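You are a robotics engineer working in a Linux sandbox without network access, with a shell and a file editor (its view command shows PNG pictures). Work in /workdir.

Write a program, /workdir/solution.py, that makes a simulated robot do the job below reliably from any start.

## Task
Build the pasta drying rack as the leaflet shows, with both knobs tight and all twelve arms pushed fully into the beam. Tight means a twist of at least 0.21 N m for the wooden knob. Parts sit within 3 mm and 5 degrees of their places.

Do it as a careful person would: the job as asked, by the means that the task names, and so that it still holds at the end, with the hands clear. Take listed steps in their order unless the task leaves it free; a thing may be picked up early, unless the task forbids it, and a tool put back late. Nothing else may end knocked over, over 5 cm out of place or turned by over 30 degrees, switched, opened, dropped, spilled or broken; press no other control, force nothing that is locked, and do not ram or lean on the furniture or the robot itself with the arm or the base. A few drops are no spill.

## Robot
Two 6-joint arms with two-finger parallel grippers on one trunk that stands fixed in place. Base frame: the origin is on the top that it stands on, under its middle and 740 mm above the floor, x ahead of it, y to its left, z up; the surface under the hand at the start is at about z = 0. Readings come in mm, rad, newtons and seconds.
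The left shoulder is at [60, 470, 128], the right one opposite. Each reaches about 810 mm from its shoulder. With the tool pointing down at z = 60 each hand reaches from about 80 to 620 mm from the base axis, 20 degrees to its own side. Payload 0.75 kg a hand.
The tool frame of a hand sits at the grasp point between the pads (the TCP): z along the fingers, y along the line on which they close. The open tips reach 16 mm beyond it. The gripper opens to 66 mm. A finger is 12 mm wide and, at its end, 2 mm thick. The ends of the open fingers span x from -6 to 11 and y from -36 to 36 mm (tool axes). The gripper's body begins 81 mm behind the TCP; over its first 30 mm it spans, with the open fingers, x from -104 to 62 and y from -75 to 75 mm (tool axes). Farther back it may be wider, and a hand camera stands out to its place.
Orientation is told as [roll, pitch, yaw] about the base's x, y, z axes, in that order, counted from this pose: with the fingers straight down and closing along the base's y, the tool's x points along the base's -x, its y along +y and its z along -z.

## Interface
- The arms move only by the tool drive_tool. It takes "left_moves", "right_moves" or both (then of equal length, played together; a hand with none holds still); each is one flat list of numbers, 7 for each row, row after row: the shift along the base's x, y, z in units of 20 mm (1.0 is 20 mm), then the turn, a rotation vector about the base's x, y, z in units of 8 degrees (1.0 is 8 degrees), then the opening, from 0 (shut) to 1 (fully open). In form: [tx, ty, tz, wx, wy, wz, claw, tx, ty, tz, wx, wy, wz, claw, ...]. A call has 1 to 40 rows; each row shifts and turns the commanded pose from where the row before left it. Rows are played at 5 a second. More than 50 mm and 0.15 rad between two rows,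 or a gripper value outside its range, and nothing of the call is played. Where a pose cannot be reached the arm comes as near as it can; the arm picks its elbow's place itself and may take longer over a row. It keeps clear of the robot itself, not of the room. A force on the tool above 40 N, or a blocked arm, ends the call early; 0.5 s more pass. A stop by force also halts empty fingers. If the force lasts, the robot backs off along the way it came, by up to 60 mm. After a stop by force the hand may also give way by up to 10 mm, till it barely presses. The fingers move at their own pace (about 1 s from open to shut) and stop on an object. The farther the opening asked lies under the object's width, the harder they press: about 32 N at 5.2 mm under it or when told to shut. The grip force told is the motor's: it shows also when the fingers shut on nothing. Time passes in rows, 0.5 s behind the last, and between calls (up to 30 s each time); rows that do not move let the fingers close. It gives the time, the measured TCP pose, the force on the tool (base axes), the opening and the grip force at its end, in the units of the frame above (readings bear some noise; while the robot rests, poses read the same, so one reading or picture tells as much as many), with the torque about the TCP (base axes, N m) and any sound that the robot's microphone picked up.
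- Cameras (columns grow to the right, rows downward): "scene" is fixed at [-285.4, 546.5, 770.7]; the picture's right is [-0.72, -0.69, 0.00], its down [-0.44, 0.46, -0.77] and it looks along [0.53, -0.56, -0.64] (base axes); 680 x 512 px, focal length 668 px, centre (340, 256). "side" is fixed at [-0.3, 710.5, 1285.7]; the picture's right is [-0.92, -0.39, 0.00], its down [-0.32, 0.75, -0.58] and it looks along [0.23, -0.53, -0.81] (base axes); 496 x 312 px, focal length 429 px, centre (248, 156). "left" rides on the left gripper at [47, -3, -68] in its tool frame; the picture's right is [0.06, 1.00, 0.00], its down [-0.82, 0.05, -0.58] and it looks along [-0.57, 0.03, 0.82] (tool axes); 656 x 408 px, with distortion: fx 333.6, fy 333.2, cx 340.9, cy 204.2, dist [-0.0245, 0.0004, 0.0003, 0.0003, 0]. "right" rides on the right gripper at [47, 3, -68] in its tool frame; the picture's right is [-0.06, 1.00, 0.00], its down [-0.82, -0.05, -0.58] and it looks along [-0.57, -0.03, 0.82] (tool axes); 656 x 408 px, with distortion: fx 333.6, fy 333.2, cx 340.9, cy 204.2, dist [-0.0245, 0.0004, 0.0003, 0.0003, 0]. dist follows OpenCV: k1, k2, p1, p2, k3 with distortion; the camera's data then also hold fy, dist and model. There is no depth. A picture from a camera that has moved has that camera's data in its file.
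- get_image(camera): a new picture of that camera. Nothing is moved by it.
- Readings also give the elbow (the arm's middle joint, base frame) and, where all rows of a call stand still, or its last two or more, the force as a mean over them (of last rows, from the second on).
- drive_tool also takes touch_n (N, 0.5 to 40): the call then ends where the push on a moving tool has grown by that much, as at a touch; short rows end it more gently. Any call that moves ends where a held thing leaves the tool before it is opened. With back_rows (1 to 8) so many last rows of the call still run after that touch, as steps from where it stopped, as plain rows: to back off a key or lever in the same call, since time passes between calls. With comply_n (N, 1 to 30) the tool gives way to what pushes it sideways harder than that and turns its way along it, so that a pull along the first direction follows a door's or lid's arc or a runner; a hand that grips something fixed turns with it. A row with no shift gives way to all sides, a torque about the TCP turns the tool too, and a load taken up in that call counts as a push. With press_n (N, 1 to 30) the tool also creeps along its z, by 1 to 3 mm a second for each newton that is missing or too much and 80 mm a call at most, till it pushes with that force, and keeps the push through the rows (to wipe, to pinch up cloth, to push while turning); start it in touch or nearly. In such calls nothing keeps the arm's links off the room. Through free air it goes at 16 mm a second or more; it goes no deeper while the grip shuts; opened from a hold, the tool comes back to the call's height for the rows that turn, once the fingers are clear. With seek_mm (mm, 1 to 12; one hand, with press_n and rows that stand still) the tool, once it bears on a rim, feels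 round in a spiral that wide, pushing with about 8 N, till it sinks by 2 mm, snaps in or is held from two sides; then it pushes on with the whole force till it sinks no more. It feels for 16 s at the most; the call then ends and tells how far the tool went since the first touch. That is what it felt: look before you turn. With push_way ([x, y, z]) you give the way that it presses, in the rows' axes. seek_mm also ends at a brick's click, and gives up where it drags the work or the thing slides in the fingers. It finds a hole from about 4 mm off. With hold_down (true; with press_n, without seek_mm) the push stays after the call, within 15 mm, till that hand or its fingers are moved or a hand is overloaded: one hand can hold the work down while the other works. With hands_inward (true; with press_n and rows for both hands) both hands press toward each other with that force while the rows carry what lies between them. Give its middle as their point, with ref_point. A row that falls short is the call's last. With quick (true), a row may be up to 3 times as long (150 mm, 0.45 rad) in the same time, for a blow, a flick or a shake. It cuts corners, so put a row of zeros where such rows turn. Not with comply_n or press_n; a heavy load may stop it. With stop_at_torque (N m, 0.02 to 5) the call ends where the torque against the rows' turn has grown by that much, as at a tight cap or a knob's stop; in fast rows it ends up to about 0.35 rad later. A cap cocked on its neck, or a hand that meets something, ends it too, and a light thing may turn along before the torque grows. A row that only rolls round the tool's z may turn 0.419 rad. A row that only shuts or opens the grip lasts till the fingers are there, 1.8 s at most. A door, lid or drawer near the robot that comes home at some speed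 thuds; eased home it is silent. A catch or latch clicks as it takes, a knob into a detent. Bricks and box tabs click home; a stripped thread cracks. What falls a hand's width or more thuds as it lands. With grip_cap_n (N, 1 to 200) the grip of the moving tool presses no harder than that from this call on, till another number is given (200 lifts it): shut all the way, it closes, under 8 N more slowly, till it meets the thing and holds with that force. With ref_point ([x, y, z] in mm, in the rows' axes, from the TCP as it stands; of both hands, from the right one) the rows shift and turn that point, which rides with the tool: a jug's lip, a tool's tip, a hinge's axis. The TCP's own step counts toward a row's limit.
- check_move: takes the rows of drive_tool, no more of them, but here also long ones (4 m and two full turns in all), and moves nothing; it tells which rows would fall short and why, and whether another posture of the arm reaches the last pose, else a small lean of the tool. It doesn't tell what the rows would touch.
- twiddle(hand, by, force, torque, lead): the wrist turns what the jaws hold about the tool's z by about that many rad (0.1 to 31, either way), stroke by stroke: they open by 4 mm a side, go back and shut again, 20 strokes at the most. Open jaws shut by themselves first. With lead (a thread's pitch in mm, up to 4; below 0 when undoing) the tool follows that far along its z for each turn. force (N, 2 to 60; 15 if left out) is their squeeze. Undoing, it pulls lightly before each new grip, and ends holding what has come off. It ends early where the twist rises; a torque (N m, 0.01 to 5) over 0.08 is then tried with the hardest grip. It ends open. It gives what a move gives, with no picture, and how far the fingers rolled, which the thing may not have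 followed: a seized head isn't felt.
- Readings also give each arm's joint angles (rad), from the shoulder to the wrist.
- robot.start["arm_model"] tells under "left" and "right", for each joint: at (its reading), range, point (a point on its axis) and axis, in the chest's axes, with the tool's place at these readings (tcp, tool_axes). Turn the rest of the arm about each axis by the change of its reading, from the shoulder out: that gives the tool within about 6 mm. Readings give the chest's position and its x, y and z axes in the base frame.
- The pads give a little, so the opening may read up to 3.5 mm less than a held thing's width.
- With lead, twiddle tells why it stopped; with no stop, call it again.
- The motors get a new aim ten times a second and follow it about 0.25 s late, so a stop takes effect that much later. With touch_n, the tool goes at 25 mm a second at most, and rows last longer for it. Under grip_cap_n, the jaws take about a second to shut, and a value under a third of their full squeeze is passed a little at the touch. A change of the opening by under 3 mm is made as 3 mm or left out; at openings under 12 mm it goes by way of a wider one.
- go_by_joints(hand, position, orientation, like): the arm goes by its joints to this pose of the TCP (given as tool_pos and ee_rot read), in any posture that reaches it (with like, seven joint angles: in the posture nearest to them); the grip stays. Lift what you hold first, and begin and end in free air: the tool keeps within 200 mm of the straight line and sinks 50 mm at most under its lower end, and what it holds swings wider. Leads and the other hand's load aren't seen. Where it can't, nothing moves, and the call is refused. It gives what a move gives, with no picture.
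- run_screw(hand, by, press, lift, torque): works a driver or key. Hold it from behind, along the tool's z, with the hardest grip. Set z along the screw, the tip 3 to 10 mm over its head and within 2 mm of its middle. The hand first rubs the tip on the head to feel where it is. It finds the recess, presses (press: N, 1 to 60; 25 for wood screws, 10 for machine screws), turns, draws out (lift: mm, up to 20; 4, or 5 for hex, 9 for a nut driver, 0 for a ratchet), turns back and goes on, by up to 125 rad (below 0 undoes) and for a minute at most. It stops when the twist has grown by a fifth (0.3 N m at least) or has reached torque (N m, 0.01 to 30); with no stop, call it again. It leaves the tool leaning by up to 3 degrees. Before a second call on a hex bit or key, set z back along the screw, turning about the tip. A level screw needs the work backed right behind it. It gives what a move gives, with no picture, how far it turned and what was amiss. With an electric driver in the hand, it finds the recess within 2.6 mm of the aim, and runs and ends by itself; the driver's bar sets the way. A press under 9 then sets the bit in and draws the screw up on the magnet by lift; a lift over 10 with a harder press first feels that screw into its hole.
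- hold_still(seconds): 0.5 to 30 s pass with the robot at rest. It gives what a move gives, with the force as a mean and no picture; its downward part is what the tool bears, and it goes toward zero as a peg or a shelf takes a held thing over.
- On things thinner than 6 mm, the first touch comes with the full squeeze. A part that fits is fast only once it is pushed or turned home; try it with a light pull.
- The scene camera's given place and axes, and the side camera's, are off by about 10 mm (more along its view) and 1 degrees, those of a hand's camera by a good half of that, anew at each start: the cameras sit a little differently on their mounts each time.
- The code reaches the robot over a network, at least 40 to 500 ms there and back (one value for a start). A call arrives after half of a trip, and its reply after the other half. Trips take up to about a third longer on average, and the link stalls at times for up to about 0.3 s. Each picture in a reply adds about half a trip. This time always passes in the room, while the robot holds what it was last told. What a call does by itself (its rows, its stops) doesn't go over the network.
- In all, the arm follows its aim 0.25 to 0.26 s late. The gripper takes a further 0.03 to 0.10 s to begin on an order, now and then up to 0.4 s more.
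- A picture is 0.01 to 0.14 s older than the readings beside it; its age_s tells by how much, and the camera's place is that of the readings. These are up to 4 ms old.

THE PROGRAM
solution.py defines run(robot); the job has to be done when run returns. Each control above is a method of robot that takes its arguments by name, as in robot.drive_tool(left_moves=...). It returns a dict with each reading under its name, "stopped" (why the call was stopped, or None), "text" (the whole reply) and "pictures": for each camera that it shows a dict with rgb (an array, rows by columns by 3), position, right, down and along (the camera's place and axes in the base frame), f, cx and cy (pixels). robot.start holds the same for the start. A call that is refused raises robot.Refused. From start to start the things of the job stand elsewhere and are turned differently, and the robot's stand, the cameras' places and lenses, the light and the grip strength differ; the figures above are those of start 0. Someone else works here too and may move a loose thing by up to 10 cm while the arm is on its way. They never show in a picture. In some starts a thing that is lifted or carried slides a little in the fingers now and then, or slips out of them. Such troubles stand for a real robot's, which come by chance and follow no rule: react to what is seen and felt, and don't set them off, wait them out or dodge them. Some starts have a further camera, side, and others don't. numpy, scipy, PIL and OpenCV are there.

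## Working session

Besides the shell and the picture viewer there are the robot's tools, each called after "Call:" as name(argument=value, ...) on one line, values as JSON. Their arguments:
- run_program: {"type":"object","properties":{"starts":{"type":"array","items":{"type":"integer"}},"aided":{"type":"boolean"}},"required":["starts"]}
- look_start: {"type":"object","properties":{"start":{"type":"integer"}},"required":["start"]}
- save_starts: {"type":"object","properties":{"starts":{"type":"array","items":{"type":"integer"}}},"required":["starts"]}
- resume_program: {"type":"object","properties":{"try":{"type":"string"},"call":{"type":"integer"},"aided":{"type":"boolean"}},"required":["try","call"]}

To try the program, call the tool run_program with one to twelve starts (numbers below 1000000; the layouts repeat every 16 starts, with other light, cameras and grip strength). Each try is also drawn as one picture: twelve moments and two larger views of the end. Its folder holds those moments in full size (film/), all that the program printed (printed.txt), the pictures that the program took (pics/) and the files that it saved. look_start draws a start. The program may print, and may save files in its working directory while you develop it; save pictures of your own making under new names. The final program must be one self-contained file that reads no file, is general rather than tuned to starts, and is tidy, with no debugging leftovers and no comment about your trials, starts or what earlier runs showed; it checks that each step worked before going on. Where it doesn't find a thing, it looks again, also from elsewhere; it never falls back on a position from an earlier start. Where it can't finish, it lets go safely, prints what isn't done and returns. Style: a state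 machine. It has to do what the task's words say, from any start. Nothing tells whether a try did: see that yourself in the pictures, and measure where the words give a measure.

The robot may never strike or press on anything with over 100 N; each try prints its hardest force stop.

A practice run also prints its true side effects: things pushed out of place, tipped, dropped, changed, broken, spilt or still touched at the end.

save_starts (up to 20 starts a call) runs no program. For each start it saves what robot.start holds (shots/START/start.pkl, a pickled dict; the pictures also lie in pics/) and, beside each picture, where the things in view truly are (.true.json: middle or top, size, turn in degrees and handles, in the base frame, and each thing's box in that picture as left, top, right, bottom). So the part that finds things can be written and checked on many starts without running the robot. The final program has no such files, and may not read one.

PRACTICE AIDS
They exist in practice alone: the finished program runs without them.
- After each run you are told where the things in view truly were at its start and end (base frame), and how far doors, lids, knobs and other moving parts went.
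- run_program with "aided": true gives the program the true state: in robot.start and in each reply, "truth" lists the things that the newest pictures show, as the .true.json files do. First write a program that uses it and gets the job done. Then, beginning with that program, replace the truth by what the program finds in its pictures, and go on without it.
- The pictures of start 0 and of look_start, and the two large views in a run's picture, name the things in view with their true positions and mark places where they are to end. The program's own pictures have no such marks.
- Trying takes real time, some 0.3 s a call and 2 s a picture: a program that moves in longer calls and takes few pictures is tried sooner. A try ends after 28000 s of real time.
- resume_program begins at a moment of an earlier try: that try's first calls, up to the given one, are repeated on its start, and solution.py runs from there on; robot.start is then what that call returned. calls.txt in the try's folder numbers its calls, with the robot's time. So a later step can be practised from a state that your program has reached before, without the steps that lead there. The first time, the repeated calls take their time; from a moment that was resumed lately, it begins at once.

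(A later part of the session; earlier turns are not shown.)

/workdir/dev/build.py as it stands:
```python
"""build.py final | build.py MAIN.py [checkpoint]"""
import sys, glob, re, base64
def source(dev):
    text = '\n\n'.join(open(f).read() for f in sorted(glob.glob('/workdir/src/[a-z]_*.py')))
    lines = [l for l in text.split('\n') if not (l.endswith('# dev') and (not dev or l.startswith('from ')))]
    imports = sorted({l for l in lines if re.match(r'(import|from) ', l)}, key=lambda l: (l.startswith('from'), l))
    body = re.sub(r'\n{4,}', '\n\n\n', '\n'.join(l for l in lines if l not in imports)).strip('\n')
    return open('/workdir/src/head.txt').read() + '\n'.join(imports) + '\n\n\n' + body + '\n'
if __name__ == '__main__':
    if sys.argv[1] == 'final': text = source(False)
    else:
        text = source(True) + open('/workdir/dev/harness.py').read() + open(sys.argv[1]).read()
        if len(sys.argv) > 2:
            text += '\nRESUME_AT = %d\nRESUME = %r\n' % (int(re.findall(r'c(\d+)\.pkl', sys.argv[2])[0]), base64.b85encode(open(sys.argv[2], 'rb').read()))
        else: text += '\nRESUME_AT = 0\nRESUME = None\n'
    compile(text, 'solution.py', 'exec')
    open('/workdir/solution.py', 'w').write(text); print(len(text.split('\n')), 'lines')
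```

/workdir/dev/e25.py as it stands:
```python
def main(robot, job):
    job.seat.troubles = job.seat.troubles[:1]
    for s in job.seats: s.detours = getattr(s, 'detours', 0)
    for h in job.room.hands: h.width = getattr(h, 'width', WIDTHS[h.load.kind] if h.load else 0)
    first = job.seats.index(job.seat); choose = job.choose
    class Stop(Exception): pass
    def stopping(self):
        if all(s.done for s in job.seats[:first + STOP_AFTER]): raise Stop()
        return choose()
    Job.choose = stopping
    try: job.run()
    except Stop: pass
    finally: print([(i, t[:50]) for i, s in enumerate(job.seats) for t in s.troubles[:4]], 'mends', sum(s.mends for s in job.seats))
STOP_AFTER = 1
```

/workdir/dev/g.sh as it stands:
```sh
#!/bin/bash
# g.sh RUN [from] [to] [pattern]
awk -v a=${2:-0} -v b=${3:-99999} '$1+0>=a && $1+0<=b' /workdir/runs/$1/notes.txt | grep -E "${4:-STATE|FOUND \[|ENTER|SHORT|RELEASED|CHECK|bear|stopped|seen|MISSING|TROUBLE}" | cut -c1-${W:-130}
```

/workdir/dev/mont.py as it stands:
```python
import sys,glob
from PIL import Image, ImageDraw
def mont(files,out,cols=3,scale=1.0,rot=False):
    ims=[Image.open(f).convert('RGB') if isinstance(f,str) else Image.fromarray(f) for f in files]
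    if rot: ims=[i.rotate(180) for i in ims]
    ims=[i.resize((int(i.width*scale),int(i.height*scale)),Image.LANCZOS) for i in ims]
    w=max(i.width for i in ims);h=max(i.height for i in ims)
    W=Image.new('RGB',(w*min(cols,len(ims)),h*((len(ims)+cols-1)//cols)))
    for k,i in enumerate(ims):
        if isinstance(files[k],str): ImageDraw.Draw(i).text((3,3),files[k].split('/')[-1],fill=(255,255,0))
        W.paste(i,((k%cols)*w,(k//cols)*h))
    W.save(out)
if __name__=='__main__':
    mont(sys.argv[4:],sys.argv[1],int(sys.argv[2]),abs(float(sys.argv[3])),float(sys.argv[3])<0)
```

Call:
resume_program(try="039_start31", call=267)

```text
start 31: the program ran to its end; ended at 711 s after 90 calls; force stops 0; side effects: none; picture: runs/040_start31/film.png
truly, at the start (base frame, mm): rack base middle [368.0, -148.0, 15.0], turned -95.0 degrees; cross foot middle [358.0, 1.0, 15.0], turned -1.0 degrees; rack post middle [383.0, -58.0, 15.0], turned -85.0 degrees; cross foot middle [118.0, -298.0, 15.0], turned 135.0 degrees; rack post middle [381.0, -309.0, 15.0], turned -101.0 degrees; rack beam middle [188.0, 91.0, 13.0], turned -4.0 degrees; drying arm middle [361.0, 143.0, 19.0], turned -62.0 degrees; drying arm middle [396.0, 161.0, 19.0], turned -62.0 degrees; drying arm middle [431.0, 180.0, 19.0], turned -62.0 degrees; drying arm middle [467.0, 199.0, 19.0], turned -62.0 degrees; drying arm middle [502.0, 218.0, 19.0], turned -62.0 degrees; drying arm middle [537.0, 236.0, 19.0], turned -62.0 degrees; drying arm middle [229.0, -513.0, 19.0], turned -76.0 degrees; drying arm middle [268.0, -503.0, 19.0], turned -76.0 degrees; drying arm middle [307.0, -493.0, 19.0], turned -76.0 degrees; drying arm middle [345.0, -483.0, 19.0], turned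 -76.0 degrees
truly, at the end (base frame, mm): rack base middle [233.0, -89.0, 15.0], turned -85.0 degrees; cross foot middle [129.0, -98.0, 15.0], turned -85.0 degrees; rack post middle [187.0, -93.0, 139.0], turned 5.0 degrees; cross foot middle [338.0, -81.0, 15.0], turned -85.0 degrees; rack post middle [279.0, -86.0, 139.0], turned 5.0 degrees; rack beam middle [232.0, -90.0, 243.0], turned 95.0 degrees; drying arm middle [361.0, 143.0, 19.0], turned -62.0 degrees; drying arm middle [396.0, 161.0, 19.0], turned -62.0 degrees; drying arm middle [431.0, 180.0, 19.0], turned -62.0 degrees; drying arm middle [467.0, 199.0, 19.0], turned -62.0 degrees; drying arm middle [502.0, 218.0, 19.0], turned -62.0 degrees; drying arm middle [537.0, 236.0, 19.0], turned -62.0 degrees; drying arm middle [229.0, -513.0, 19.0], turned -76.0 degrees; drying arm middle [268.0, -503.0, 19.0], turned -76.0 degrees; drying arm middle [307.0, -493.0, 19.0], turned -76.0 degrees; drying arm middle [345.0, -483.0, 19.0], turned -76.0 degrees
[(4, 'stopped in row 11 (right hand): the held thing lef')] mends 0
calls 357 real 176 s, cpu 17 s
```

View /workdir/runs/040_start31/film.png

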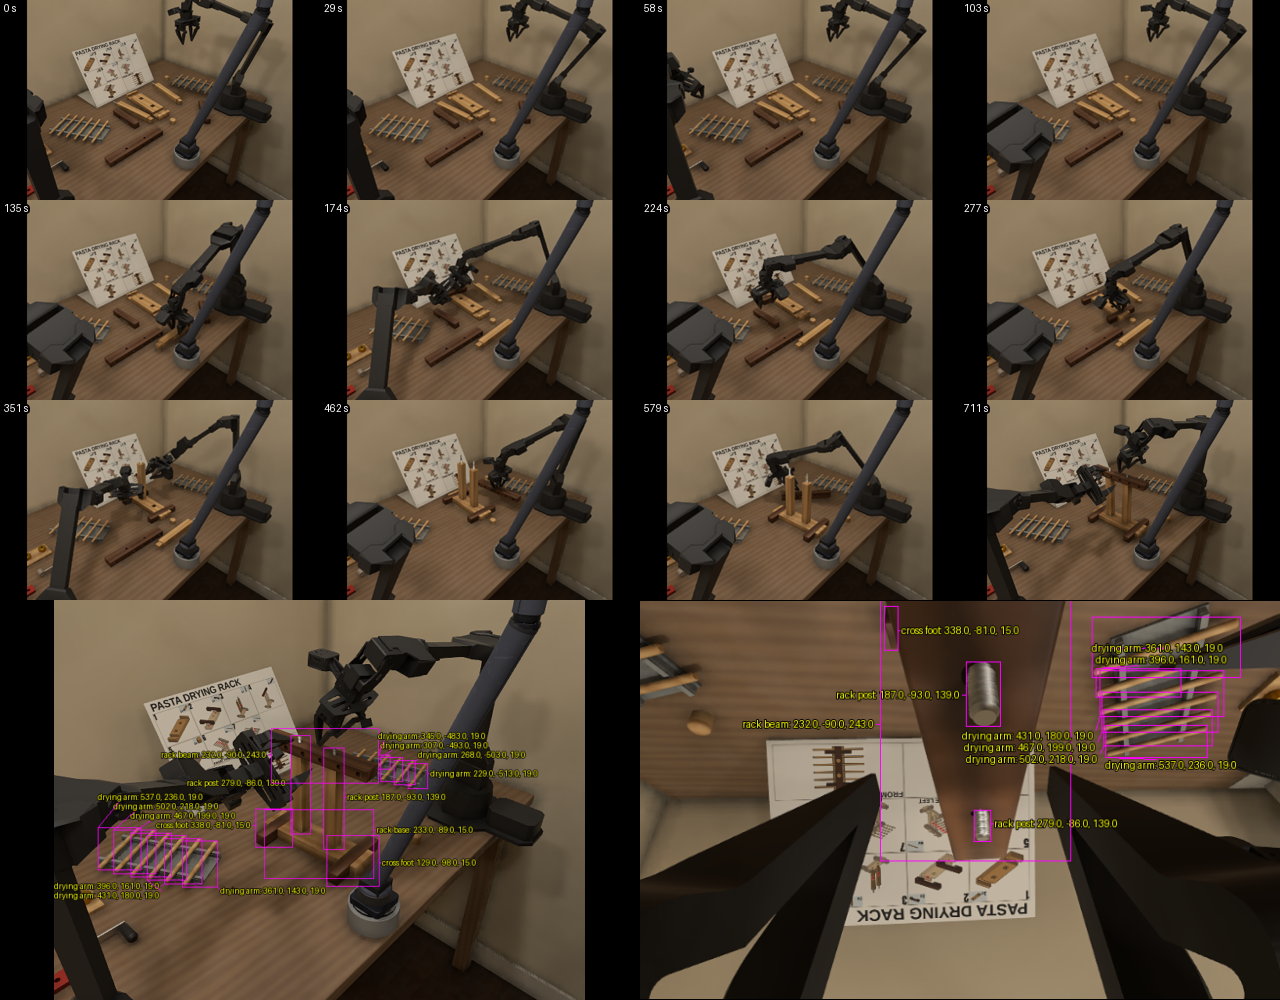

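```bash
cd /workdir && W=120 dev/g.sh 040_start31 240 400 'STATE|TROUBLE|CHECK|ENTER'; W=120 dev/g.sh 039_start28 900 1060 'STATE|TROUBLE|CHECK|ENTER'
```

```text
267 STATE recover beam 4
271 STATE choose beam 4
271 STATE search beam 4
273 STATE choose beam 4
273 STATE search beam 4
275 STATE choose beam 4
275 STATE set_aside beam 4
291 STATE choose beam 4
291 STATE fetch beam 4
300 STATE insert beam 4
316 ENTER beam [-2.1 0.1 -11.5 | 4.3 -0.1 -0.3]
331 ENTER beam [-0.9 -0.6 -3.2 | 4.3 0.8 -2.2]
344 ENTER beam [0.8 0.5 -4.9 | 0.8 0.1 -1.0]
344 STATE fasten beam 4
355 STATE check beam 4
357 CHECK beam True [-1.9 -2.7 0.7 | -0.2 -0.1 0.2] short 0.7 +- 0.5 p1.00 e1.00
357 STATE choose beam 4
904 ENTER arm [0.4 -1.1 -3.9 | -1.8 0.6 -0.5]
916 STATE fasten arm 15
925 STATE check arm 15
928 CHECK arm True [0.3 -1.1 -0.0 | 0.0 0.1 -0.8] short 0.3 +- 0.7 {1: np.float64(1.0)}
928 STATE choose arm 15
928 STATE fetch arm 16
936 STATE insert arm 16
951 ENTER arm [0.7 -0.1 -4.2 | 0.1 1.5 -0.6]
963 STATE fasten arm 16
972 STATE check arm 16
975 CHECK arm True [0.1 -0.2 -0.1 | -0.0 0.1 -0.7] short 0.1 +- 0.7 {1: np.float64(0.9864989381236712)}
975 STATE choose arm 16
975 STATE fetch arm 17
988 STATE insert arm 17
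1003 ENTER arm [0.4 -3.2 -9.1 | -0.3 1.0 -0.5]
1006 STATE fasten arm 17
1012 STATE check arm 17
1015 CHECK arm True [8.4 -0.4 0.0 | 0.0 -0.0 0.1] short 8.4 +- 0.7 {1: np.float64(0.6427318791456743)}
1017 CHECK arm True [-2.1 0.9 -0.1 | 0.0 -0.0 -4.4] short -2.1 +- 0.5 {1: np.float64(0.6374400958748572)}
1019 CHECK arm False [7.2 -0.0 0.4 | 0.0 0.0 0.0] short 7.2 +- 4.0 False
1021 CHECK arm True [12.8 0.6 0.4 | -0.0 -0.0 0.1] short 12.8 +- 0.6 {1: np.float64(0.6960224428808797)}
1021 STATE mend arm 17
1023 TROUBLE the arm is not where it was
1023 STATE recover arm 17
1026 STATE choose arm 17
1026 STATE check arm 17
1028 CHECK arm True [-1.7 0.7 0.1 | -0.0 0.0 2.7] short -1.7 +- 0.6 {1: np.float64(0.5904402875884456)}
1028 STATE choose arm 17
1028 STATE fetch arm 18
1042 STATE insert arm 18
1057 ENTER arm [2.7 -3.1 -8.4 | 0.4 0.4 -0.3]
```

```bash
cd /workdir && sed -i 's/^STOP_AFTER = .*/STOP_AFTER = 30/' dev/e25.py && python3 dev/build.py dev/e25.py runs/039_start28/c0975.pkl
```

```text
2503 lines
```

Call:
resume_program(try="039_start28", call=975)

```text
start 28: the program ran to its end; ended at 1932 s after 140 calls; force stops 0; side effects: none; picture: runs/041_start28/film.png
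truly, at the start (base frame, mm): rack base middle [303.0, -198.0, 15.0], turned 107.0 degrees; cross foot middle [229.0, 72.0, 15.0], turned 23.0 degrees; rack post middle [341.0, -39.0, 15.0], turned -88.0 degrees; cross foot middle [271.0, -369.0, 15.0], turned 4.0 degrees; rack post middle [379.0, -308.0, 15.0], turned -90.0 degrees; rack beam middle [110.0, 93.0, 13.0], turned -2.0 degrees; drying arm middle [337.0, 228.0, 19.0], turned -100.0 degrees; drying arm middle [376.0, 221.0, 19.0], turned -100.0 degrees; drying arm middle [415.0, 214.0, 19.0], turned -100.0 degrees; drying arm middle [455.0, 207.0, 19.0], turned -100.0 degrees; drying arm middle [494.0, 200.0, 19.0], turned -100.0 degrees; drying arm middle [533.0, 192.0, 19.0], turned -100.0 degrees; drying arm middle [413.0, -527.0, 19.0], turned -98.0 degrees; drying arm middle [452.0, -533.0, 19.0], turned -98.0 degrees; drying arm middle [492.0, -539.0, 19.0], turned -98.0 degrees; drying arm middle [531.0, -544.0, 19.0], turned -98.0 degrees
truly, at the end (base frame, mm): rack base middle [234.0, -86.0, 15.0], turned 95.0 degrees; cross foot middle [130.0, -95.0, 15.0], turned -85.0 degrees; rack post middle [189.0, -90.0, 139.0], turned 5.0 degrees; cross foot middle [339.0, -76.0, 15.0], turned -85.0 degrees; rack post middle [280.0, -81.0, 139.0], turned 5.0 degrees; rack beam middle [234.0, -86.0, 243.0], turned 95.0 degrees; drying arm middle [204.0, -11.0, 239.0], turned -85.0 degrees; drying arm middle [159.0, -15.0, 239.0], turned -85.0 degrees; drying arm middle [250.0, -7.0, 239.0], turned -85.0 degrees; drying arm middle [113.0, -19.0, 239.0], turned 95.0 degrees; drying arm middle [296.0, -3.0, 239.0], turned -85.0 degrees; drying arm middle [342.0, 2.0, 239.0], turned -85.0 degrees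; drying arm middle [173.0, -169.0, 239.0], turned 96.0 degrees; drying arm middle [130.0, -173.0, 239.0], turned 98.0 degrees; drying arm middle [218.0, -165.0, 239.0], turned 95.0 degrees; drying arm middle [263.0, -161.0, 239.0], turned 95.0 degrees
[(17, 'the arm is not where it was'), (17, 'the arm does not lie in the fingers as it should'), (17, 'the arm is not where it was'), (18, 'the arm is not where it was')] mends 0
calls 1115 real 293 s, cpu 28 s
```

```bash
cd /workdir && W=120 dev/g.sh 041_start28 900 1200 'STATE (fetch|insert|search|set|mend|recover|finish|inspect)|TROUBLE|CHECK|ENTER'; ls runs/041_start28/film
```

```text
975 STATE fetch arm 17
978 TROUBLE the arm is not where it was
978 STATE recover arm 17
981 STATE search arm 17
983 STATE fetch arm 17
991 STATE insert arm 17
995 TROUBLE the arm does not lie in the fingers as it should
995 STATE recover arm 17
1008 STATE fetch arm 17
1015 TROUBLE the arm is not where it was
1015 STATE recover arm 17
1020 STATE search arm 17
1023 STATE fetch arm 17
1032 STATE insert arm 17
1047 ENTER arm [1.5 -1.0 -5.5 | 1.1 1.5 -1.0]
1065 CHECK arm True [-0.0 0.0 -0.0 | -0.0 0.1 0.6] short -0.0 +- 0.6 p0.84 e1.00
1065 STATE fetch arm 18
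1067 TROUBLE the arm is not where it was
1067 STATE recover arm 18
1070 STATE search arm 18
1072 STATE fetch arm 18
1083 STATE insert arm 18
1097 ENTER arm [-0.4 -0.8 -5.5 | 0.5 1.2 -0.1]
1115 CHECK arm True [-0.1 0.3 -0.0 | 0.0 0.1 0.9] short -0.1 +- 0.6 p0.96 e1.00
00_0s.png
01_57s.png
02_118s.png
03_192s.png
04_302s.png
05_471s.png
06_651s.png
07_856s.png
08_1055s.png
09_1305s.png
10_1608s.png
11_1932s.png
```

View /workdir/runs/041_start28/film.png

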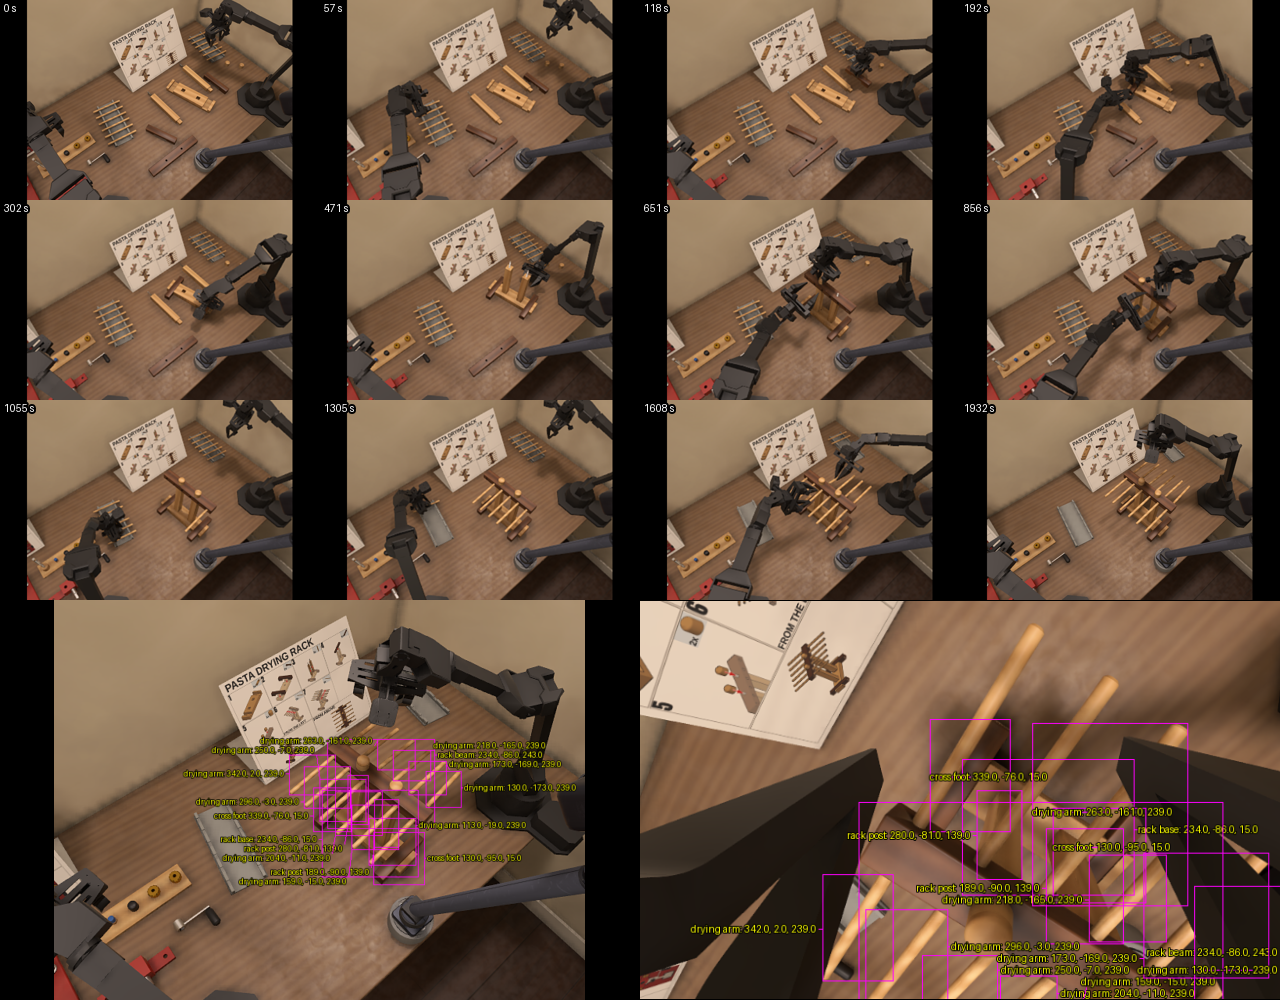

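```bash
cd /workdir && ls runs/041_start28 | grep '^v' | head -40 | tr '\n' ' '; cd runs/041_start28; python3 ../../dev/mont.py /workdir/tmp/m.jpg 3 0.55 $(ls v*.jpg | head -15); cd ../..; W=150 dev/g.sh 041_start28 978 1023 'follow right arm|candidate|settle|gap' | head -70
```

```text
v0978_right.jpg v0981_right.jpg v0983_right.jpg v0985_right.jpg v0987_right.jpg v0989_right.jpg v0994_left.jpg v0995_right.jpg v1000_right.jpg v1005_right.jpg v1008_left.jpg v1011_right.jpg v1013_right.jpg v1015_right.jpg v1020_left.jpg v1023_right.jpg v1025_right.jpg v1027_right.jpg v1029_right.jpg v1035_left.jpg v1036_right.jpg v1038_left.jpg v1039_right.jpg v1046_left.jpg v1047_right.jpg v1049_left.jpg v1050_right.jpg v1052_left.jpg v1053_right.jpg v1055_left.jpg v1056_right.jpg v1058_left.jpg v1059_right.jpg v1065_right.jpg v1067_right.jpg v1070_right.jpg v1072_right.jpg v1074_right.jpg v1077_right.jpg v1079_right.jpg 978   follow right arm 29 n63 s0.86 p0.62 e0.57 ok  [1.2 0.5 -2.1 | 0.1 -0.6 0.3] chi 11
978   follow right arm 28 n71 s0.82 p0.75 e1.00 ok WIDER [-3.1 9.1 0.1 | 0.0 0.0 -0.5] chi 4
979 drive_tool {'right_moves': 17} t1668.0 p[318.0, -443.6, 310.2] F[6.3, 2.2, 4.8] M[-0.07, -0.26, -0.05] gap65.7 
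980 drive_tool {'right_moves': 15} t1672.0 p[268.5, -277.2, 177.5] F[2.5, -0.1, 3.7] M[-0.13, 0.15, 0.13] gap65.7 
982 drive_tool {'right_moves': 13} t1676.5 p[480.2, -587.2, 221.0] F[-7.8, 2.3, -2.5] M[0.16, 0.16, -0.01] gap65.7 
983   follow right arm 29 n80 s0.99 p1.00 e1.00 ok  [2.6 2.5 -1.4 | 0.4 -0.0 -0.5] chi 15
983   candidate right arm [ 570. -554.    5.] s0.98 p1.00 fill 1.00 warm 1.00 spill 0.02 lighter 0.30 share 1.00 FOUND
983   candidate right arm [ 629. -537.   19.] s0.96 p0.93 fill 0.00  share 0.93 
983   candidate right arm [ 501. -706.    5.] s0.82 p0.83 fill 0.88 warm 0.41 spill 0.02 lighter -0.36 share 0.72 
984 drive_tool {'right_moves': 33} t1685.0 p[582.2, -534.6, 80.2] F[-16.2, -1.6, -0.2] M[0.14, -0.2, 0.11] gap65.7 
985   follow right arm 29 n69 s0.81 p0.64 e0.50 ok  [-0.4 2.9 -0.4 | 0.2 0.0 -0.1] chi 13
985   follow right arm 30 n81 s0.85 p0.67 e1.00 ok WIDER [-4.5 8.1 9.1 | -0.1 5.9 1.1] chi 11
986 drive_tool {'right_moves': 5} t1687.4 p[570.4, -552.1, 54.1] F[16.4, 0.7, -2.2] M[0.11, 0.22, -0.17] gap27.7 
986   settle right [-0.6 -0.3 -0.8 | -0.1 0.4 -0.1]
987   follow right arm 29 n53 s0.70 p0.23 e9.00 NO  [0.0 -0.1 0.1 | -0.0 0.0 0.0] chi 0
987   follow right arm 30 n72 s0.83 p0.79 e1.00 ok  [2.1 -1.5 2.3 | -0.0 0.8 -0.4] chi 13
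988 drive_tool {'right_moves': 6} t1689.9 p[568.4, -566.6, 31.4] F[1.7, 0.3, 4.2] M[0.04, 0.22, -0.17] gap27.7 
989   follow right arm 29 n43 s0.82 p0.30 e9.00 NO  [-0.0 0.2 -0.2 | 0.0 -0.0 -0.0] chi 1
989   follow right arm 30 n68 s0.89 p0.78 e1.00 ok  [1.1 0.7 0.7 | -0.0 0.4 -0.2] chi 5
989   settle right [0.6 1.0 0.1 | -0.6 -0.0 -0.0]
990 drive_tool {'right_moves': 1} t1692.0 p[567.9, -566.8, 29.3] F[-5.0, -0.1, 3.2] M[0.21, -0.1, -0.03] gap8.4 
991 drive_tool {'right_moves': 7} t1694.1 p[567.5, -567.6, 91.2] F[3.4, 0.4, -6.9] M[-0.06, -0.22, 0.19] gap8.4 
992 drive_tool {'right_moves': 29} t1700.8 p[312.8, -178.6, 271.2] F[9.4, 3.8, 2.1] M[-0.15, -0.01, 0.02] gap8.4 
993 drive_tool {'left_moves': 15} t1705.1 p[278.6, 23.5, 320.1] F[-6.0, 9.0, -4.5] M[0.28, 0.01, -0.17] gap65.7 
995   follow right arm 19 n65 s0.93 p0.97 e9.00 ok  [-0.0 -0.6 1.1 | 0.0 -0.4 -0.3] chi 10
995   follow right arm 20 n37 s0.96 p1.00 e9.00 ok  [0.1 0.3 -0.3 | -0.0 0.1 0.1] chi 7
995   follow right arm 30 n45 s0.78 p0.53 e1.00 ok  [0.4 -0.1 -0.2 | 0.0 -0.1 0.5] chi 4
996 drive_tool {'left_moves': 15} t1710.5 p[311.1, 532.7, 311.8] F[7.6, 2.0, 6.0] M[-0.03, -0.31, -0.03] gap65.7 
997 drive_tool {'right_moves': 1} t1711.6 p[311.4, -178.7, 271.1] F[5.8, 2.7, 1.3] M[-0.07, -0.05, 0.0] gap8.4 
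998 drive_tool {'right_moves': 5} t1713.3 p[313.7, -204.2, 270.1] F[8.1, 4.7, 1.2] M[0.03, -0.19, -0.18] gap8.4 
999 drive_tool {'right_moves': 29} t1720.0 p[569.6, -566.4, 83.0] F[-9.9, 0.2, 0.5] M[0.13, 0.04, -0.07] gap8.4 
1000   follow right arm 29 n36 s0.83 p0.56 e0.12 ok  [-0.5 0.8 0.6 | 0.0 0.1 -0.1] chi 4
1000   follow right arm 30 n46 s0.82 p0.62 e1.00 ok  [0.2 0.2 -0.0 | 0.0 -0.2 0.2] chi 4
1001 drive_tool {'right_moves': 5} t1722.3 p[569.3, -567.4, 38.3] F[0.2, 0.1, 3.2] M[0.03, 0.23, -0.15] gap8.4 
1001   settle right [-0.1 1.4 -8.6 | 0.2 0.1 -0.1]
1002 drive_tool {'right_moves': 1} t1723.2 p[569.7, -566.7, 30.4] F[1.9, 0.1, 3.9] M[-0.11, 0.19, -0.1] gap8.4 
1002   settle right [-0.2 0.8 -0.9 | 0.1 0.2 0.0]
1003 drive_tool {'right_moves': 1} t1724.8 p[569.2, -566.4, 30.2] F[-5.8, -0.8, -0.8] M[-0.05, -0.03, 0.05] gap28.5 
1004 drive_tool {'right_moves': 7} t1726.9 p[575.2, -524.0, 86.0] F[4.0, 0.0, -7.0] M[-0.03, -0.17, 0.14] gap28.5 
1005   follow right arm 29 n56 s0.79 p0.70 e0.29 ok  [-0.4 0.4 0.2 | 0.0 0.1 -0.1] chi 2
1005   follow right arm 30 n69 s0.90 p0.81 e1.00 ok  [1.6 -1.1 0.4 | 0.1 -0.0 -0.9] chi 5
1006 drive_tool {'right_moves': 17} t1731.6 p[317.3, -443.1, 310.6] F[7.7, 1.6, 5.1] M[-0.08, -0.28, -0.06] gap28.5 
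1007 drive_tool {'left_moves': 16} t1735.8 p[123.3, 16.0, 303.3] F[-0.7, 4.7, -2.1] M[0.33, -0.1, -0.01] gap65.7 
1009 drive_tool {'left_moves': 16} t1741.0 p[310.6, 533.9, 312.6] F[3.8, -0.1, 1.8] M[-0.03, -0.29, -0.03] gap65.7 
1010 drive_tool {'right_moves': 17} t1745.2 p[578.4, -522.6, 77.2] F[-15.8, -1.0, -0.1] M[0.1, 0.07, -0.05] gap66.1 
1011   follow right arm 29 n64 s0.79 p0.52 e0.14 ok  [-0.8 0.8 0.9 | 0.0 0.3 -0.1] chi 5
1011   follow right arm 30 n78 s0.87 p0.81 e1.00 ok  [0.9 0.1 -0.0 | -0.0 -0.1 0.0] chi 2
1012 drive_tool {'right_moves': 5} t1747.4 p[570.8, -547.5, 47.4] F[0.8, 0.5, 4.1] M[0.05, 0.17, -0.23] gap28.1 
1012   settle right [1.9 1.3 -0.3 | 0.3 -0.2 0.4]
1013   follow right arm 29 n53 s0.83 p0.53 e9.00 ok  [0.2 -1.2 1.4 | -0.1 -0.1 0.1] chi 12
1013   follow right arm 30 n71 s0.87 p0.79 e1.00 ok WIDER [1.7 2.1 0.1 | -0.1 -0.0 0.9] chi 1
1014 drive_tool {'right_moves': 5} t1749.7 p[571.1, -561.5, 26.5] F[1.0, 1.0, 4.3] M[0.01, 0.19, -0.19] gap28.1 
1015   follow right arm 29 n38 s0.86 p0.34 e9.00 NO  [-0.0 -0.1 0.3 | -0.0 -0.1 0.0] chi 1
1015   follow right arm 30 n70 s0.88 p0.67 e1.00 ok  [-0.2 0.1 0.0 | -0.0 0.0 0.2] chi 2
1016 drive_tool {'right_moves': 1} t1751.3 p[570.9, -561.6, 26.1] F[1.2, -0.6, 4.1] M[0.04, 0.19, -0.18] gap28.1 
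1017 drive_tool {'right_moves': 8} t1753.7 p[574.2, -534.4, 62.9] F[3.5, -1.0, -7.5] M[-0.04, -0.25, 0.15] gap28.1 
1018 drive_tool {'right_moves': 16} t1757.6 p[317.4, -447.0, 311.2] F[6.5, 0.9, 6.2] M[-0.1, 0.0, -0.05] gap28.1 
1019 drive_tool {'left_moves': 17} t1762.1 p[267.0, 83.0, 170.9] F[2.8, -0.4, 4.8] M[0.03, 0.03, -0.34] gap65.7 
1021 drive_tool {'left_moves': 17} t1767.2 p[310.6, 534.3, 309.9] F[1.6, -0.3, -4.8] M[-0.08, -0.11, -0.01] gap65.7 
1022 drive_tool {'right_moves': 16} t1771.3 p[529.4, -551.6, 202.6] F[-10.5, 0.8, -3.3] M[0.06, 0.25, -0.1] gap66.1 
1023   follow right arm 29 n92 s0.97 p0.99 e0.80 ok  [-0.3 3.8 -1.1 | 0.5 -0.0 -0.5] chi 18
1023   candidate right arm [ 572. -555.   19.] s0.96 p0.96 fill 0.91 warm 0.99 spill 0.01 lighter 0.30 share 1.00 FOUND
1023   candidate right arm [ 631. -540.   19.] s0.90 p0.86 fill 0.00  share 0.73 
```

View /workdir/tmp/m.jpg

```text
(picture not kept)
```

```bash
cd /workdir && W=150 dev/g.sh 039_start28 915 990 'follow right arm 2[789]|picture right' | head -40; cd runs; ls 039_start28 | grep -E '^v09[2-3]' | tr '\n' ' '; python3 ../dev/mont.py /workdir/tmp/m.jpg 2 0.8 039_start28/v0930_right.jpg 039_start28/v0932_right.jpg 041_start28/v0978_right.jpg 041_start28/v0983_right.jpg
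```

```text
916 picture right
919 picture right
922 picture right
928 picture right
928   follow right arm 27 n25 s0.96 ok  [-0.1 1.0 0.3 | 0.0 0.0 0.7] chi 3
931 picture right
931   follow right arm 28 n60 s0.84 ok  [-0.3 -0.8 0.3 | -0.1 0.1 -0.0] chi 3
931   follow right arm 29 n55 s0.95 NO  [0.9 -1.9 2.4 | -0.3 -0.1 0.7] chi 49
933 picture right
933   follow right arm 28 n53 s0.73 ok  [0.1 -1.1 1.0 | -0.1 -0.1 0.1] chi 8
933   follow right arm 29 n51 s0.87 ok  [0.2 -0.3 -0.4 | 0.0 -0.4 0.2] chi 2
940 picture right
943 picture right
951 picture right
954 picture right
957 picture right
960 picture right
963 picture right
966 picture right
969 picture right
975 picture right
978 picture right
978   follow right arm 29 n66 s0.82 ok  [0.2 0.9 -0.3 | 0.1 -0.1 -0.1] chi 3
978   follow right arm 28 n73 s0.83 ok WIDER [-3.4 8.7 0.3 | 0.0 0.0 -0.2] chi 5
980 picture right
980   follow right arm 29 n51 s0.77 ok  [0.0 -1.1 1.4 | -0.1 -0.3 0.1] chi 9
980   follow right arm 28 n69 s0.82 ok  [0.3 -0.0 0.1 | 0.0 0.1 0.2] chi 2
v0921_left.jpg v0922_right.jpg v0928_right.jpg v0931_right.jpg v0933_right.jpg v0939_left.jpg Traceback (most recent call last):
  File "/workdir/runs/../dev/mont.py", line 14, in <module>
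    mont(sys.argv[4:],sys.argv[1],int(sys.argv[2]),abs(float(sys.argv[3])),float(sys.argv[3])<0)
    ~~~~^^^^^^^^^^^^^^^^^^^^^^^^^^^^^^^^^^^^^^^^^^^^^^^^^^^^^^^^^^^^^^^^^^^^^^^^^^^^^^^^^^^^^^^^
  File "/workdir/runs/../dev/mont.py", line 4, in mont
    ims=[Image.open(f).convert('RGB') if isinstance(f,str) else Image.fromarray(f) for f in files]
         ~~~~~~~~~~^^^
    fp = builtins.open(filename, "rb")
FileNotFoundError: [Errno 2] No such file or directory: '039_start28/v0930_right.jpg'
```

View /workdir/tmp/m.jpg

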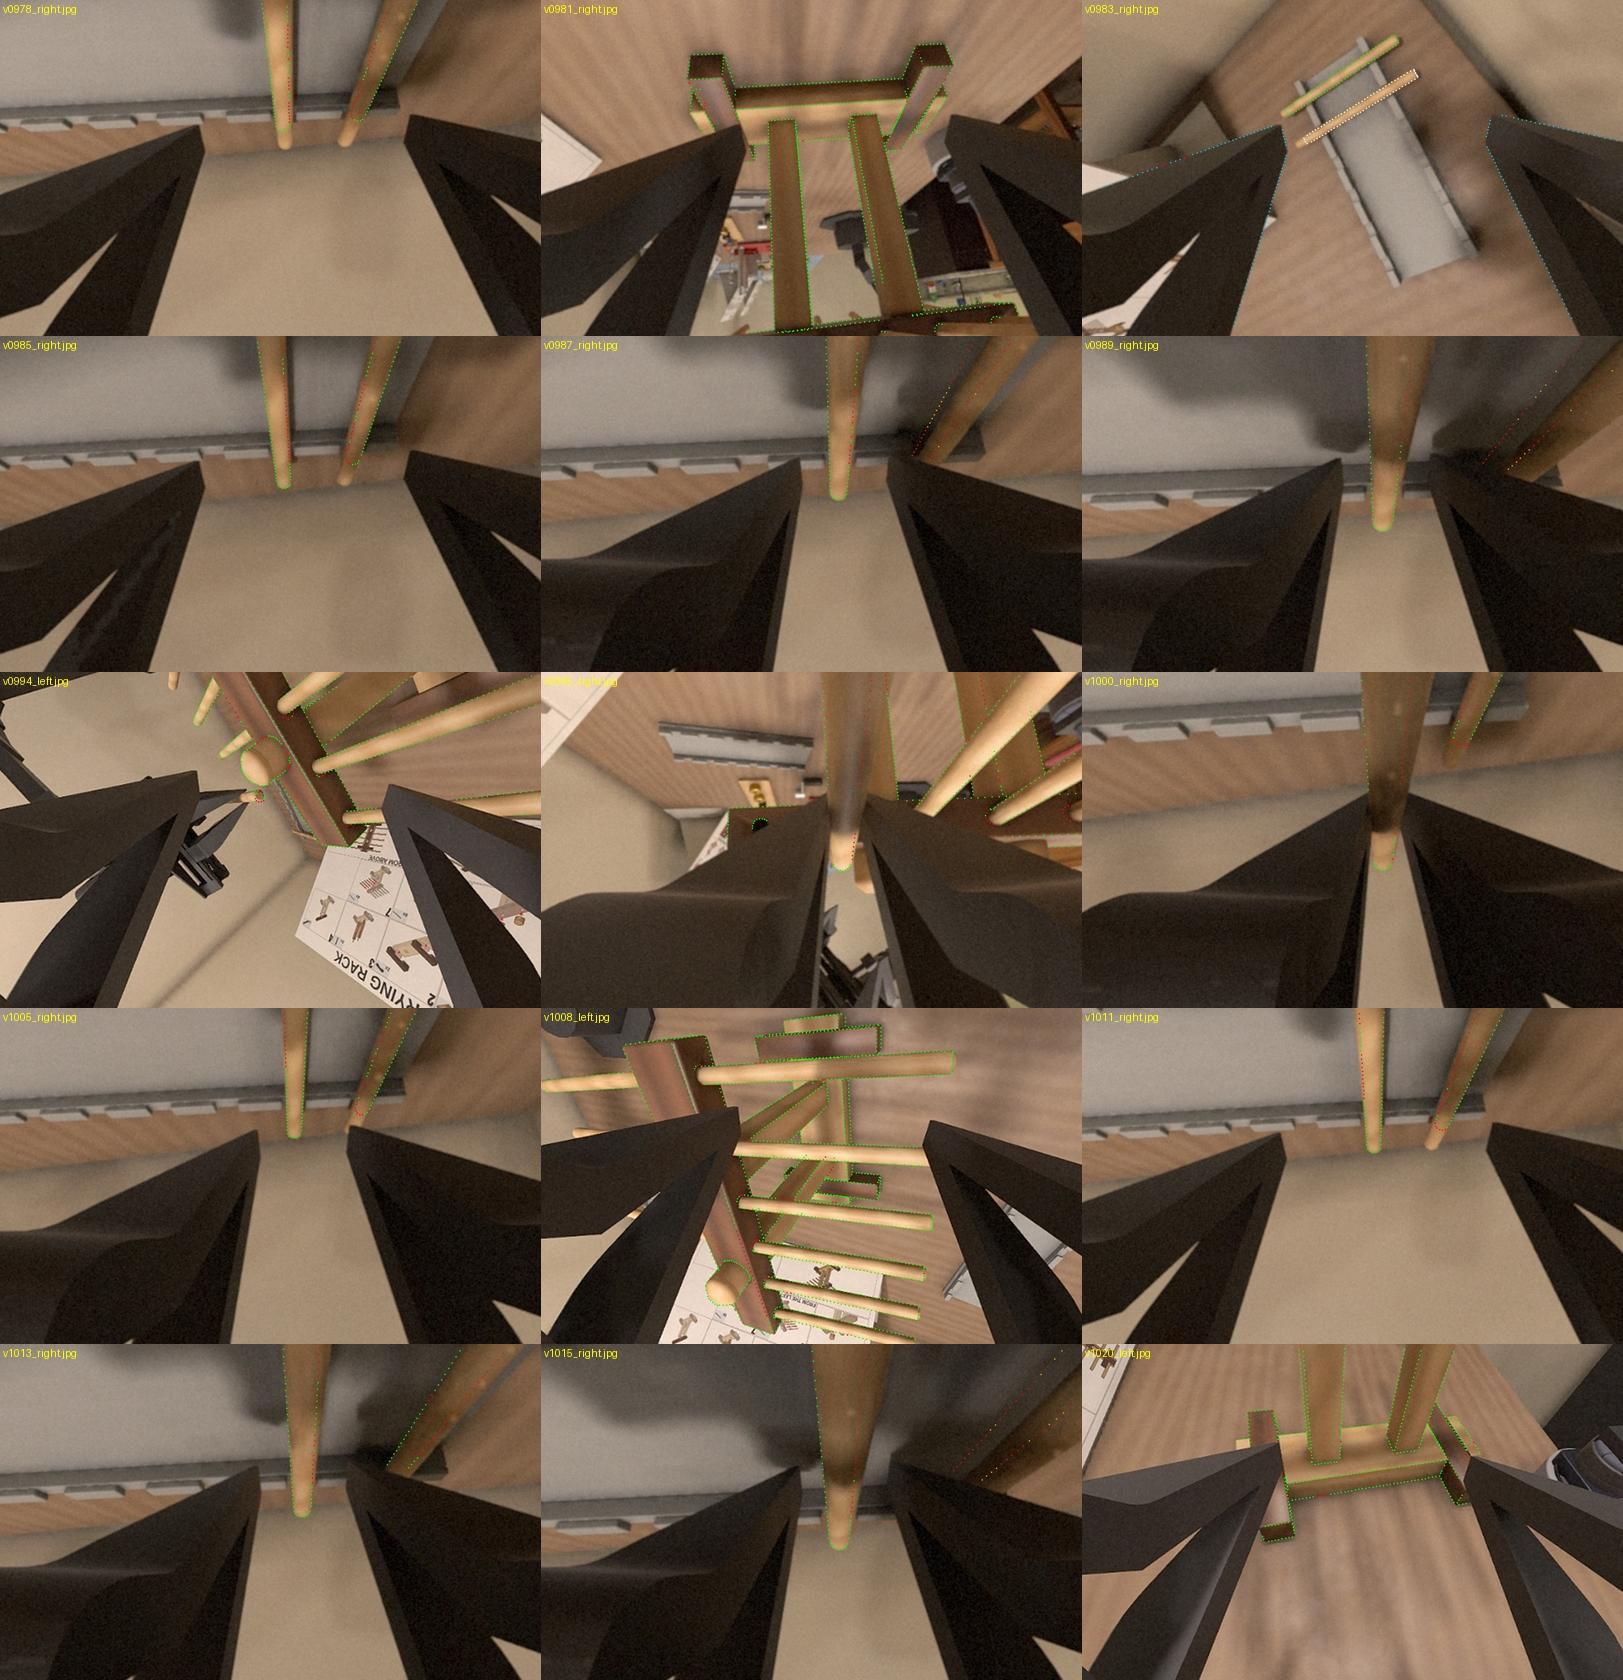

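```bash
cd /workdir/runs && python3 ../dev/mont.py /workdir/tmp/m2.jpg 2 0.7 039_start28/v0931_right.jpg 041_start28/v0978_right.jpg 041_start28/v0983_right.jpg 041_start28/v1025_right.jpg && cd .. && W=170 dev/g.sh 039_start28 929 933 'drive_tool|follow' && W=170 dev/g.sh 041_start28 976 978 'drive_tool|follow|resid' && W=170 dev/g.sh 041_start28 1024 1030 'drive_tool|follow' && W=170 dev/g.sh 041_start28 1066 1080 'drive_tool|follow right arm (29|3.)|candid'
```

```text
929 drive_tool {'right_moves': 40} t1584.5 p[535.3, -512.7, 91.5] F[-11.5, -2.4, 1.0] M[0.01, 0.22, -0.14] gap66.1 
930 drive_tool {'right_moves': 2} t1585.6 p[536.7, -522.5, 87.2] F[-12.3, -0.7, 0.8] M[0.04, 0.02, 0.0] gap66.1 
931   follow right arm 28 n60 s0.84 ok  [-0.3 -0.8 0.3 | -0.1 0.1 -0.0] chi 3
931   follow right arm 29 n55 s0.95 NO  [0.9 -1.9 2.4 | -0.3 -0.1 0.7] chi 49
931   follow right arm 19 n72 s0.99 ok  [0.7 1.1 -0.2 | -0.1 -0.2 -0.1] chi 12
932 drive_tool {'right_moves': 5} t1587.9 p[530.7, -543.9, 52.6] F[2.3, 0.7, 3.9] M[0.06, 0.23, -0.17] gap28.1 
933   follow right arm 28 n53 s0.73 ok  [0.1 -1.1 1.0 | -0.1 -0.1 0.1] chi 8
933   follow right arm 29 n51 s0.87 ok  [0.2 -0.3 -0.4 | 0.0 -0.4 0.2] chi 2
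933   follow right arm 19 n69 s0.99 ok  [0.5 1.4 -0.0 | -0.1 -0.1 -0.0] chi 18
976 drive_tool {'right_moves': 40} t1661.3 p[552.9, -450.5, 263.0] F[2.0, 0.7, 4.5] M[0.05, 0.24, -0.15] gap65.7 
977 drive_tool {'right_moves': 6} t1663.2 p[581.0, -528.4, 74.6] F[0.7, 0.9, 3.4] M[-0.02, 0.26, -0.13] gap65.7 
977   residual right [-0.17  0.12 -0.43  0.17 -0.02 -0.25] [-1.  1.  1. -1. -1.  1.] [ 0.11  0.75  1.06 -0.61  1.52  1.94]
978   follow right arm 29 n63 s0.86 p0.62 e0.57 ok  [1.2 0.5 -2.1 | 0.1 -0.6 0.3] chi 11
978   follow right arm 28 n71 s0.82 p0.75 e1.00 ok WIDER [-3.1 9.1 0.1 | 0.0 0.0 -0.5] chi 4
1024 drive_tool {'right_moves': 28} t1778.8 p[580.2, -524.8, 84.0] F[-14.9, -3.1, 0.8] M[0.1, -0.05, 0.07] gap66.1 
1025   follow right arm 29 n57 s0.85 p0.75 e0.43 ok  [-0.7 1.5 0.1 | 0.1 0.1 -0.2] chi 6
1025   follow right arm 31 n71 s0.99 p1.00 e1.00 ok WIDER [-0.3 3.0 -0.6 | 0.0 -1.5 0.0] chi 1
1026 drive_tool {'right_moves': 5} t1781.1 p[572.4, -548.2, 51.5] F[12.2, 1.0, -3.3] M[-0.12, 0.03, -0.06] gap28.1 
1027   follow right arm 29 n54 s0.73 p0.45 e9.00 NO  [0.1 -1.0 0.9 | -0.1 -0.1 0.0] chi 6
1027   follow right arm 31 n70 s0.99 p0.99 e1.00 ok  [0.7 0.1 0.8 | -0.0 -0.1 0.1] chi 2
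1028 drive_tool {'right_moves': 6} t1783.6 p[568.3, -566.1, 30.1] F[1.5, 0.0, 4.1] M[0.07, 0.23, -0.16] gap28.1 
1029   follow right arm 29 n40 s0.78 p0.42 e9.00 NO  [0.0 -0.1 0.0 | -0.0 0.1 0.0] chi 0
1029   follow right arm 31 n64 s0.96 p1.00 e1.00 ok  [-0.3 -0.0 0.8 | 0.0 -0.5 -0.0] chi 2
1030 drive_tool {'right_moves': 1} t1785.1 p[568.4, -565.8, 27.9] F[0.5, 0.7, 3.6] M[-0.14, 0.22, -0.08] gap28.1 
1066 drive_tool {'right_moves': 35} t1849.0 p[621.2, -545.3, 80.6] F[-4.5, 0.2, 3.8] M[0.07, 0.21, -0.08] gap65.7 
1067   follow right arm 29 n74 s0.73 p0.51 e0.62 ok  [1.1 -0.7 -1.5 | -0.0 0.1 -0.6] chi 12
1068 drive_tool {'right_moves': 16} t1853.6 p[320.5, -444.0, 312.8] F[7.4, 0.0, 6.2] M[-0.02, -0.03, 0.0] gap65.7 
1069 drive_tool {'right_moves': 9} t1856.4 p[251.7, -187.7, 299.3] F[-7.2, -8.1, -8.0] M[0.1, -0.17, -0.07] gap65.7 
1070   follow right arm 31 n79 s0.98 p0.97 e0.90 ok  [1.1 -0.8 0.3 | 0.0 -0.2 -0.3] chi 8
1071 drive_tool {'right_moves': 13} t1861.1 p[579.0, -514.3, 259.9] F[-15.8, -2.0, -5.3] M[-0.05, 0.09, -0.02] gap65.7 
1072   candidate right arm [ 479. -706.    5.] s0.96 p0.83 fill 1.00 warm 0.31 spill 0.00 lighter -0.34 share 1.00 
1072   candidate right arm [ 613. -690.    5.] s0.85 p0.89 fill 1.00 warm 0.32 spill 0.01 lighter -0.31 share 0.93 
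1072   candidate right arm [ 618. -566.   19.] s1.00 p1.00 fill 0.82 warm 1.00 spill 0.04 lighter 0.22 share 1.00 FOUND
1073 drive_tool {'right_moves': 29} t1868.8 p[612.5, -542.5, 92.0] F[23.2, 0.5, 1.3] M[-0.1, 0.22, -0.07] gap65.7 
1074   follow right arm 32 n76 s0.98 p1.00 e1.00 ok  [-0.6 0.5 0.9 | 0.0 4.1 -0.3] chi 6
1075 drive_tool {'right_moves': 6} t1871.3 p[609.8, -555.8, 49.6] F[2.1, 1.1, 3.6] M[0.08, 0.26, -0.1] gap27.7 
1076 drive_tool {'right_moves': 4} t1872.8 p[610.3, -557.8, 53.8] F[5.0, 0.1, -5.9] M[-0.02, -0.24, 0.14] gap27.7 
1077   follow right arm 32 n71 s0.98 p1.00 e1.00 ok  [-0.5 0.0 1.8 | 0.0 -1.5 0.2] chi 2
1078 drive_tool {'right_moves': 7} t1875.5 p[608.1, -570.4, 30.5] F[0.9, 0.2, 4.6] M[-0.09, 0.18, -0.08] gap27.7 
1079   follow right arm 32 n71 s0.97 p1.00 e1.00 ok  [-0.2 -0.1 1.0 | 0.0 -0.5 0.1] chi 2
1080 drive_tool {'right_moves': 1} t1876.9 p[607.4, -573.1, 27.7] F[6.5, -1.0, 2.6] M[-0.1, 0.21, -0.09] gap27.7 
```

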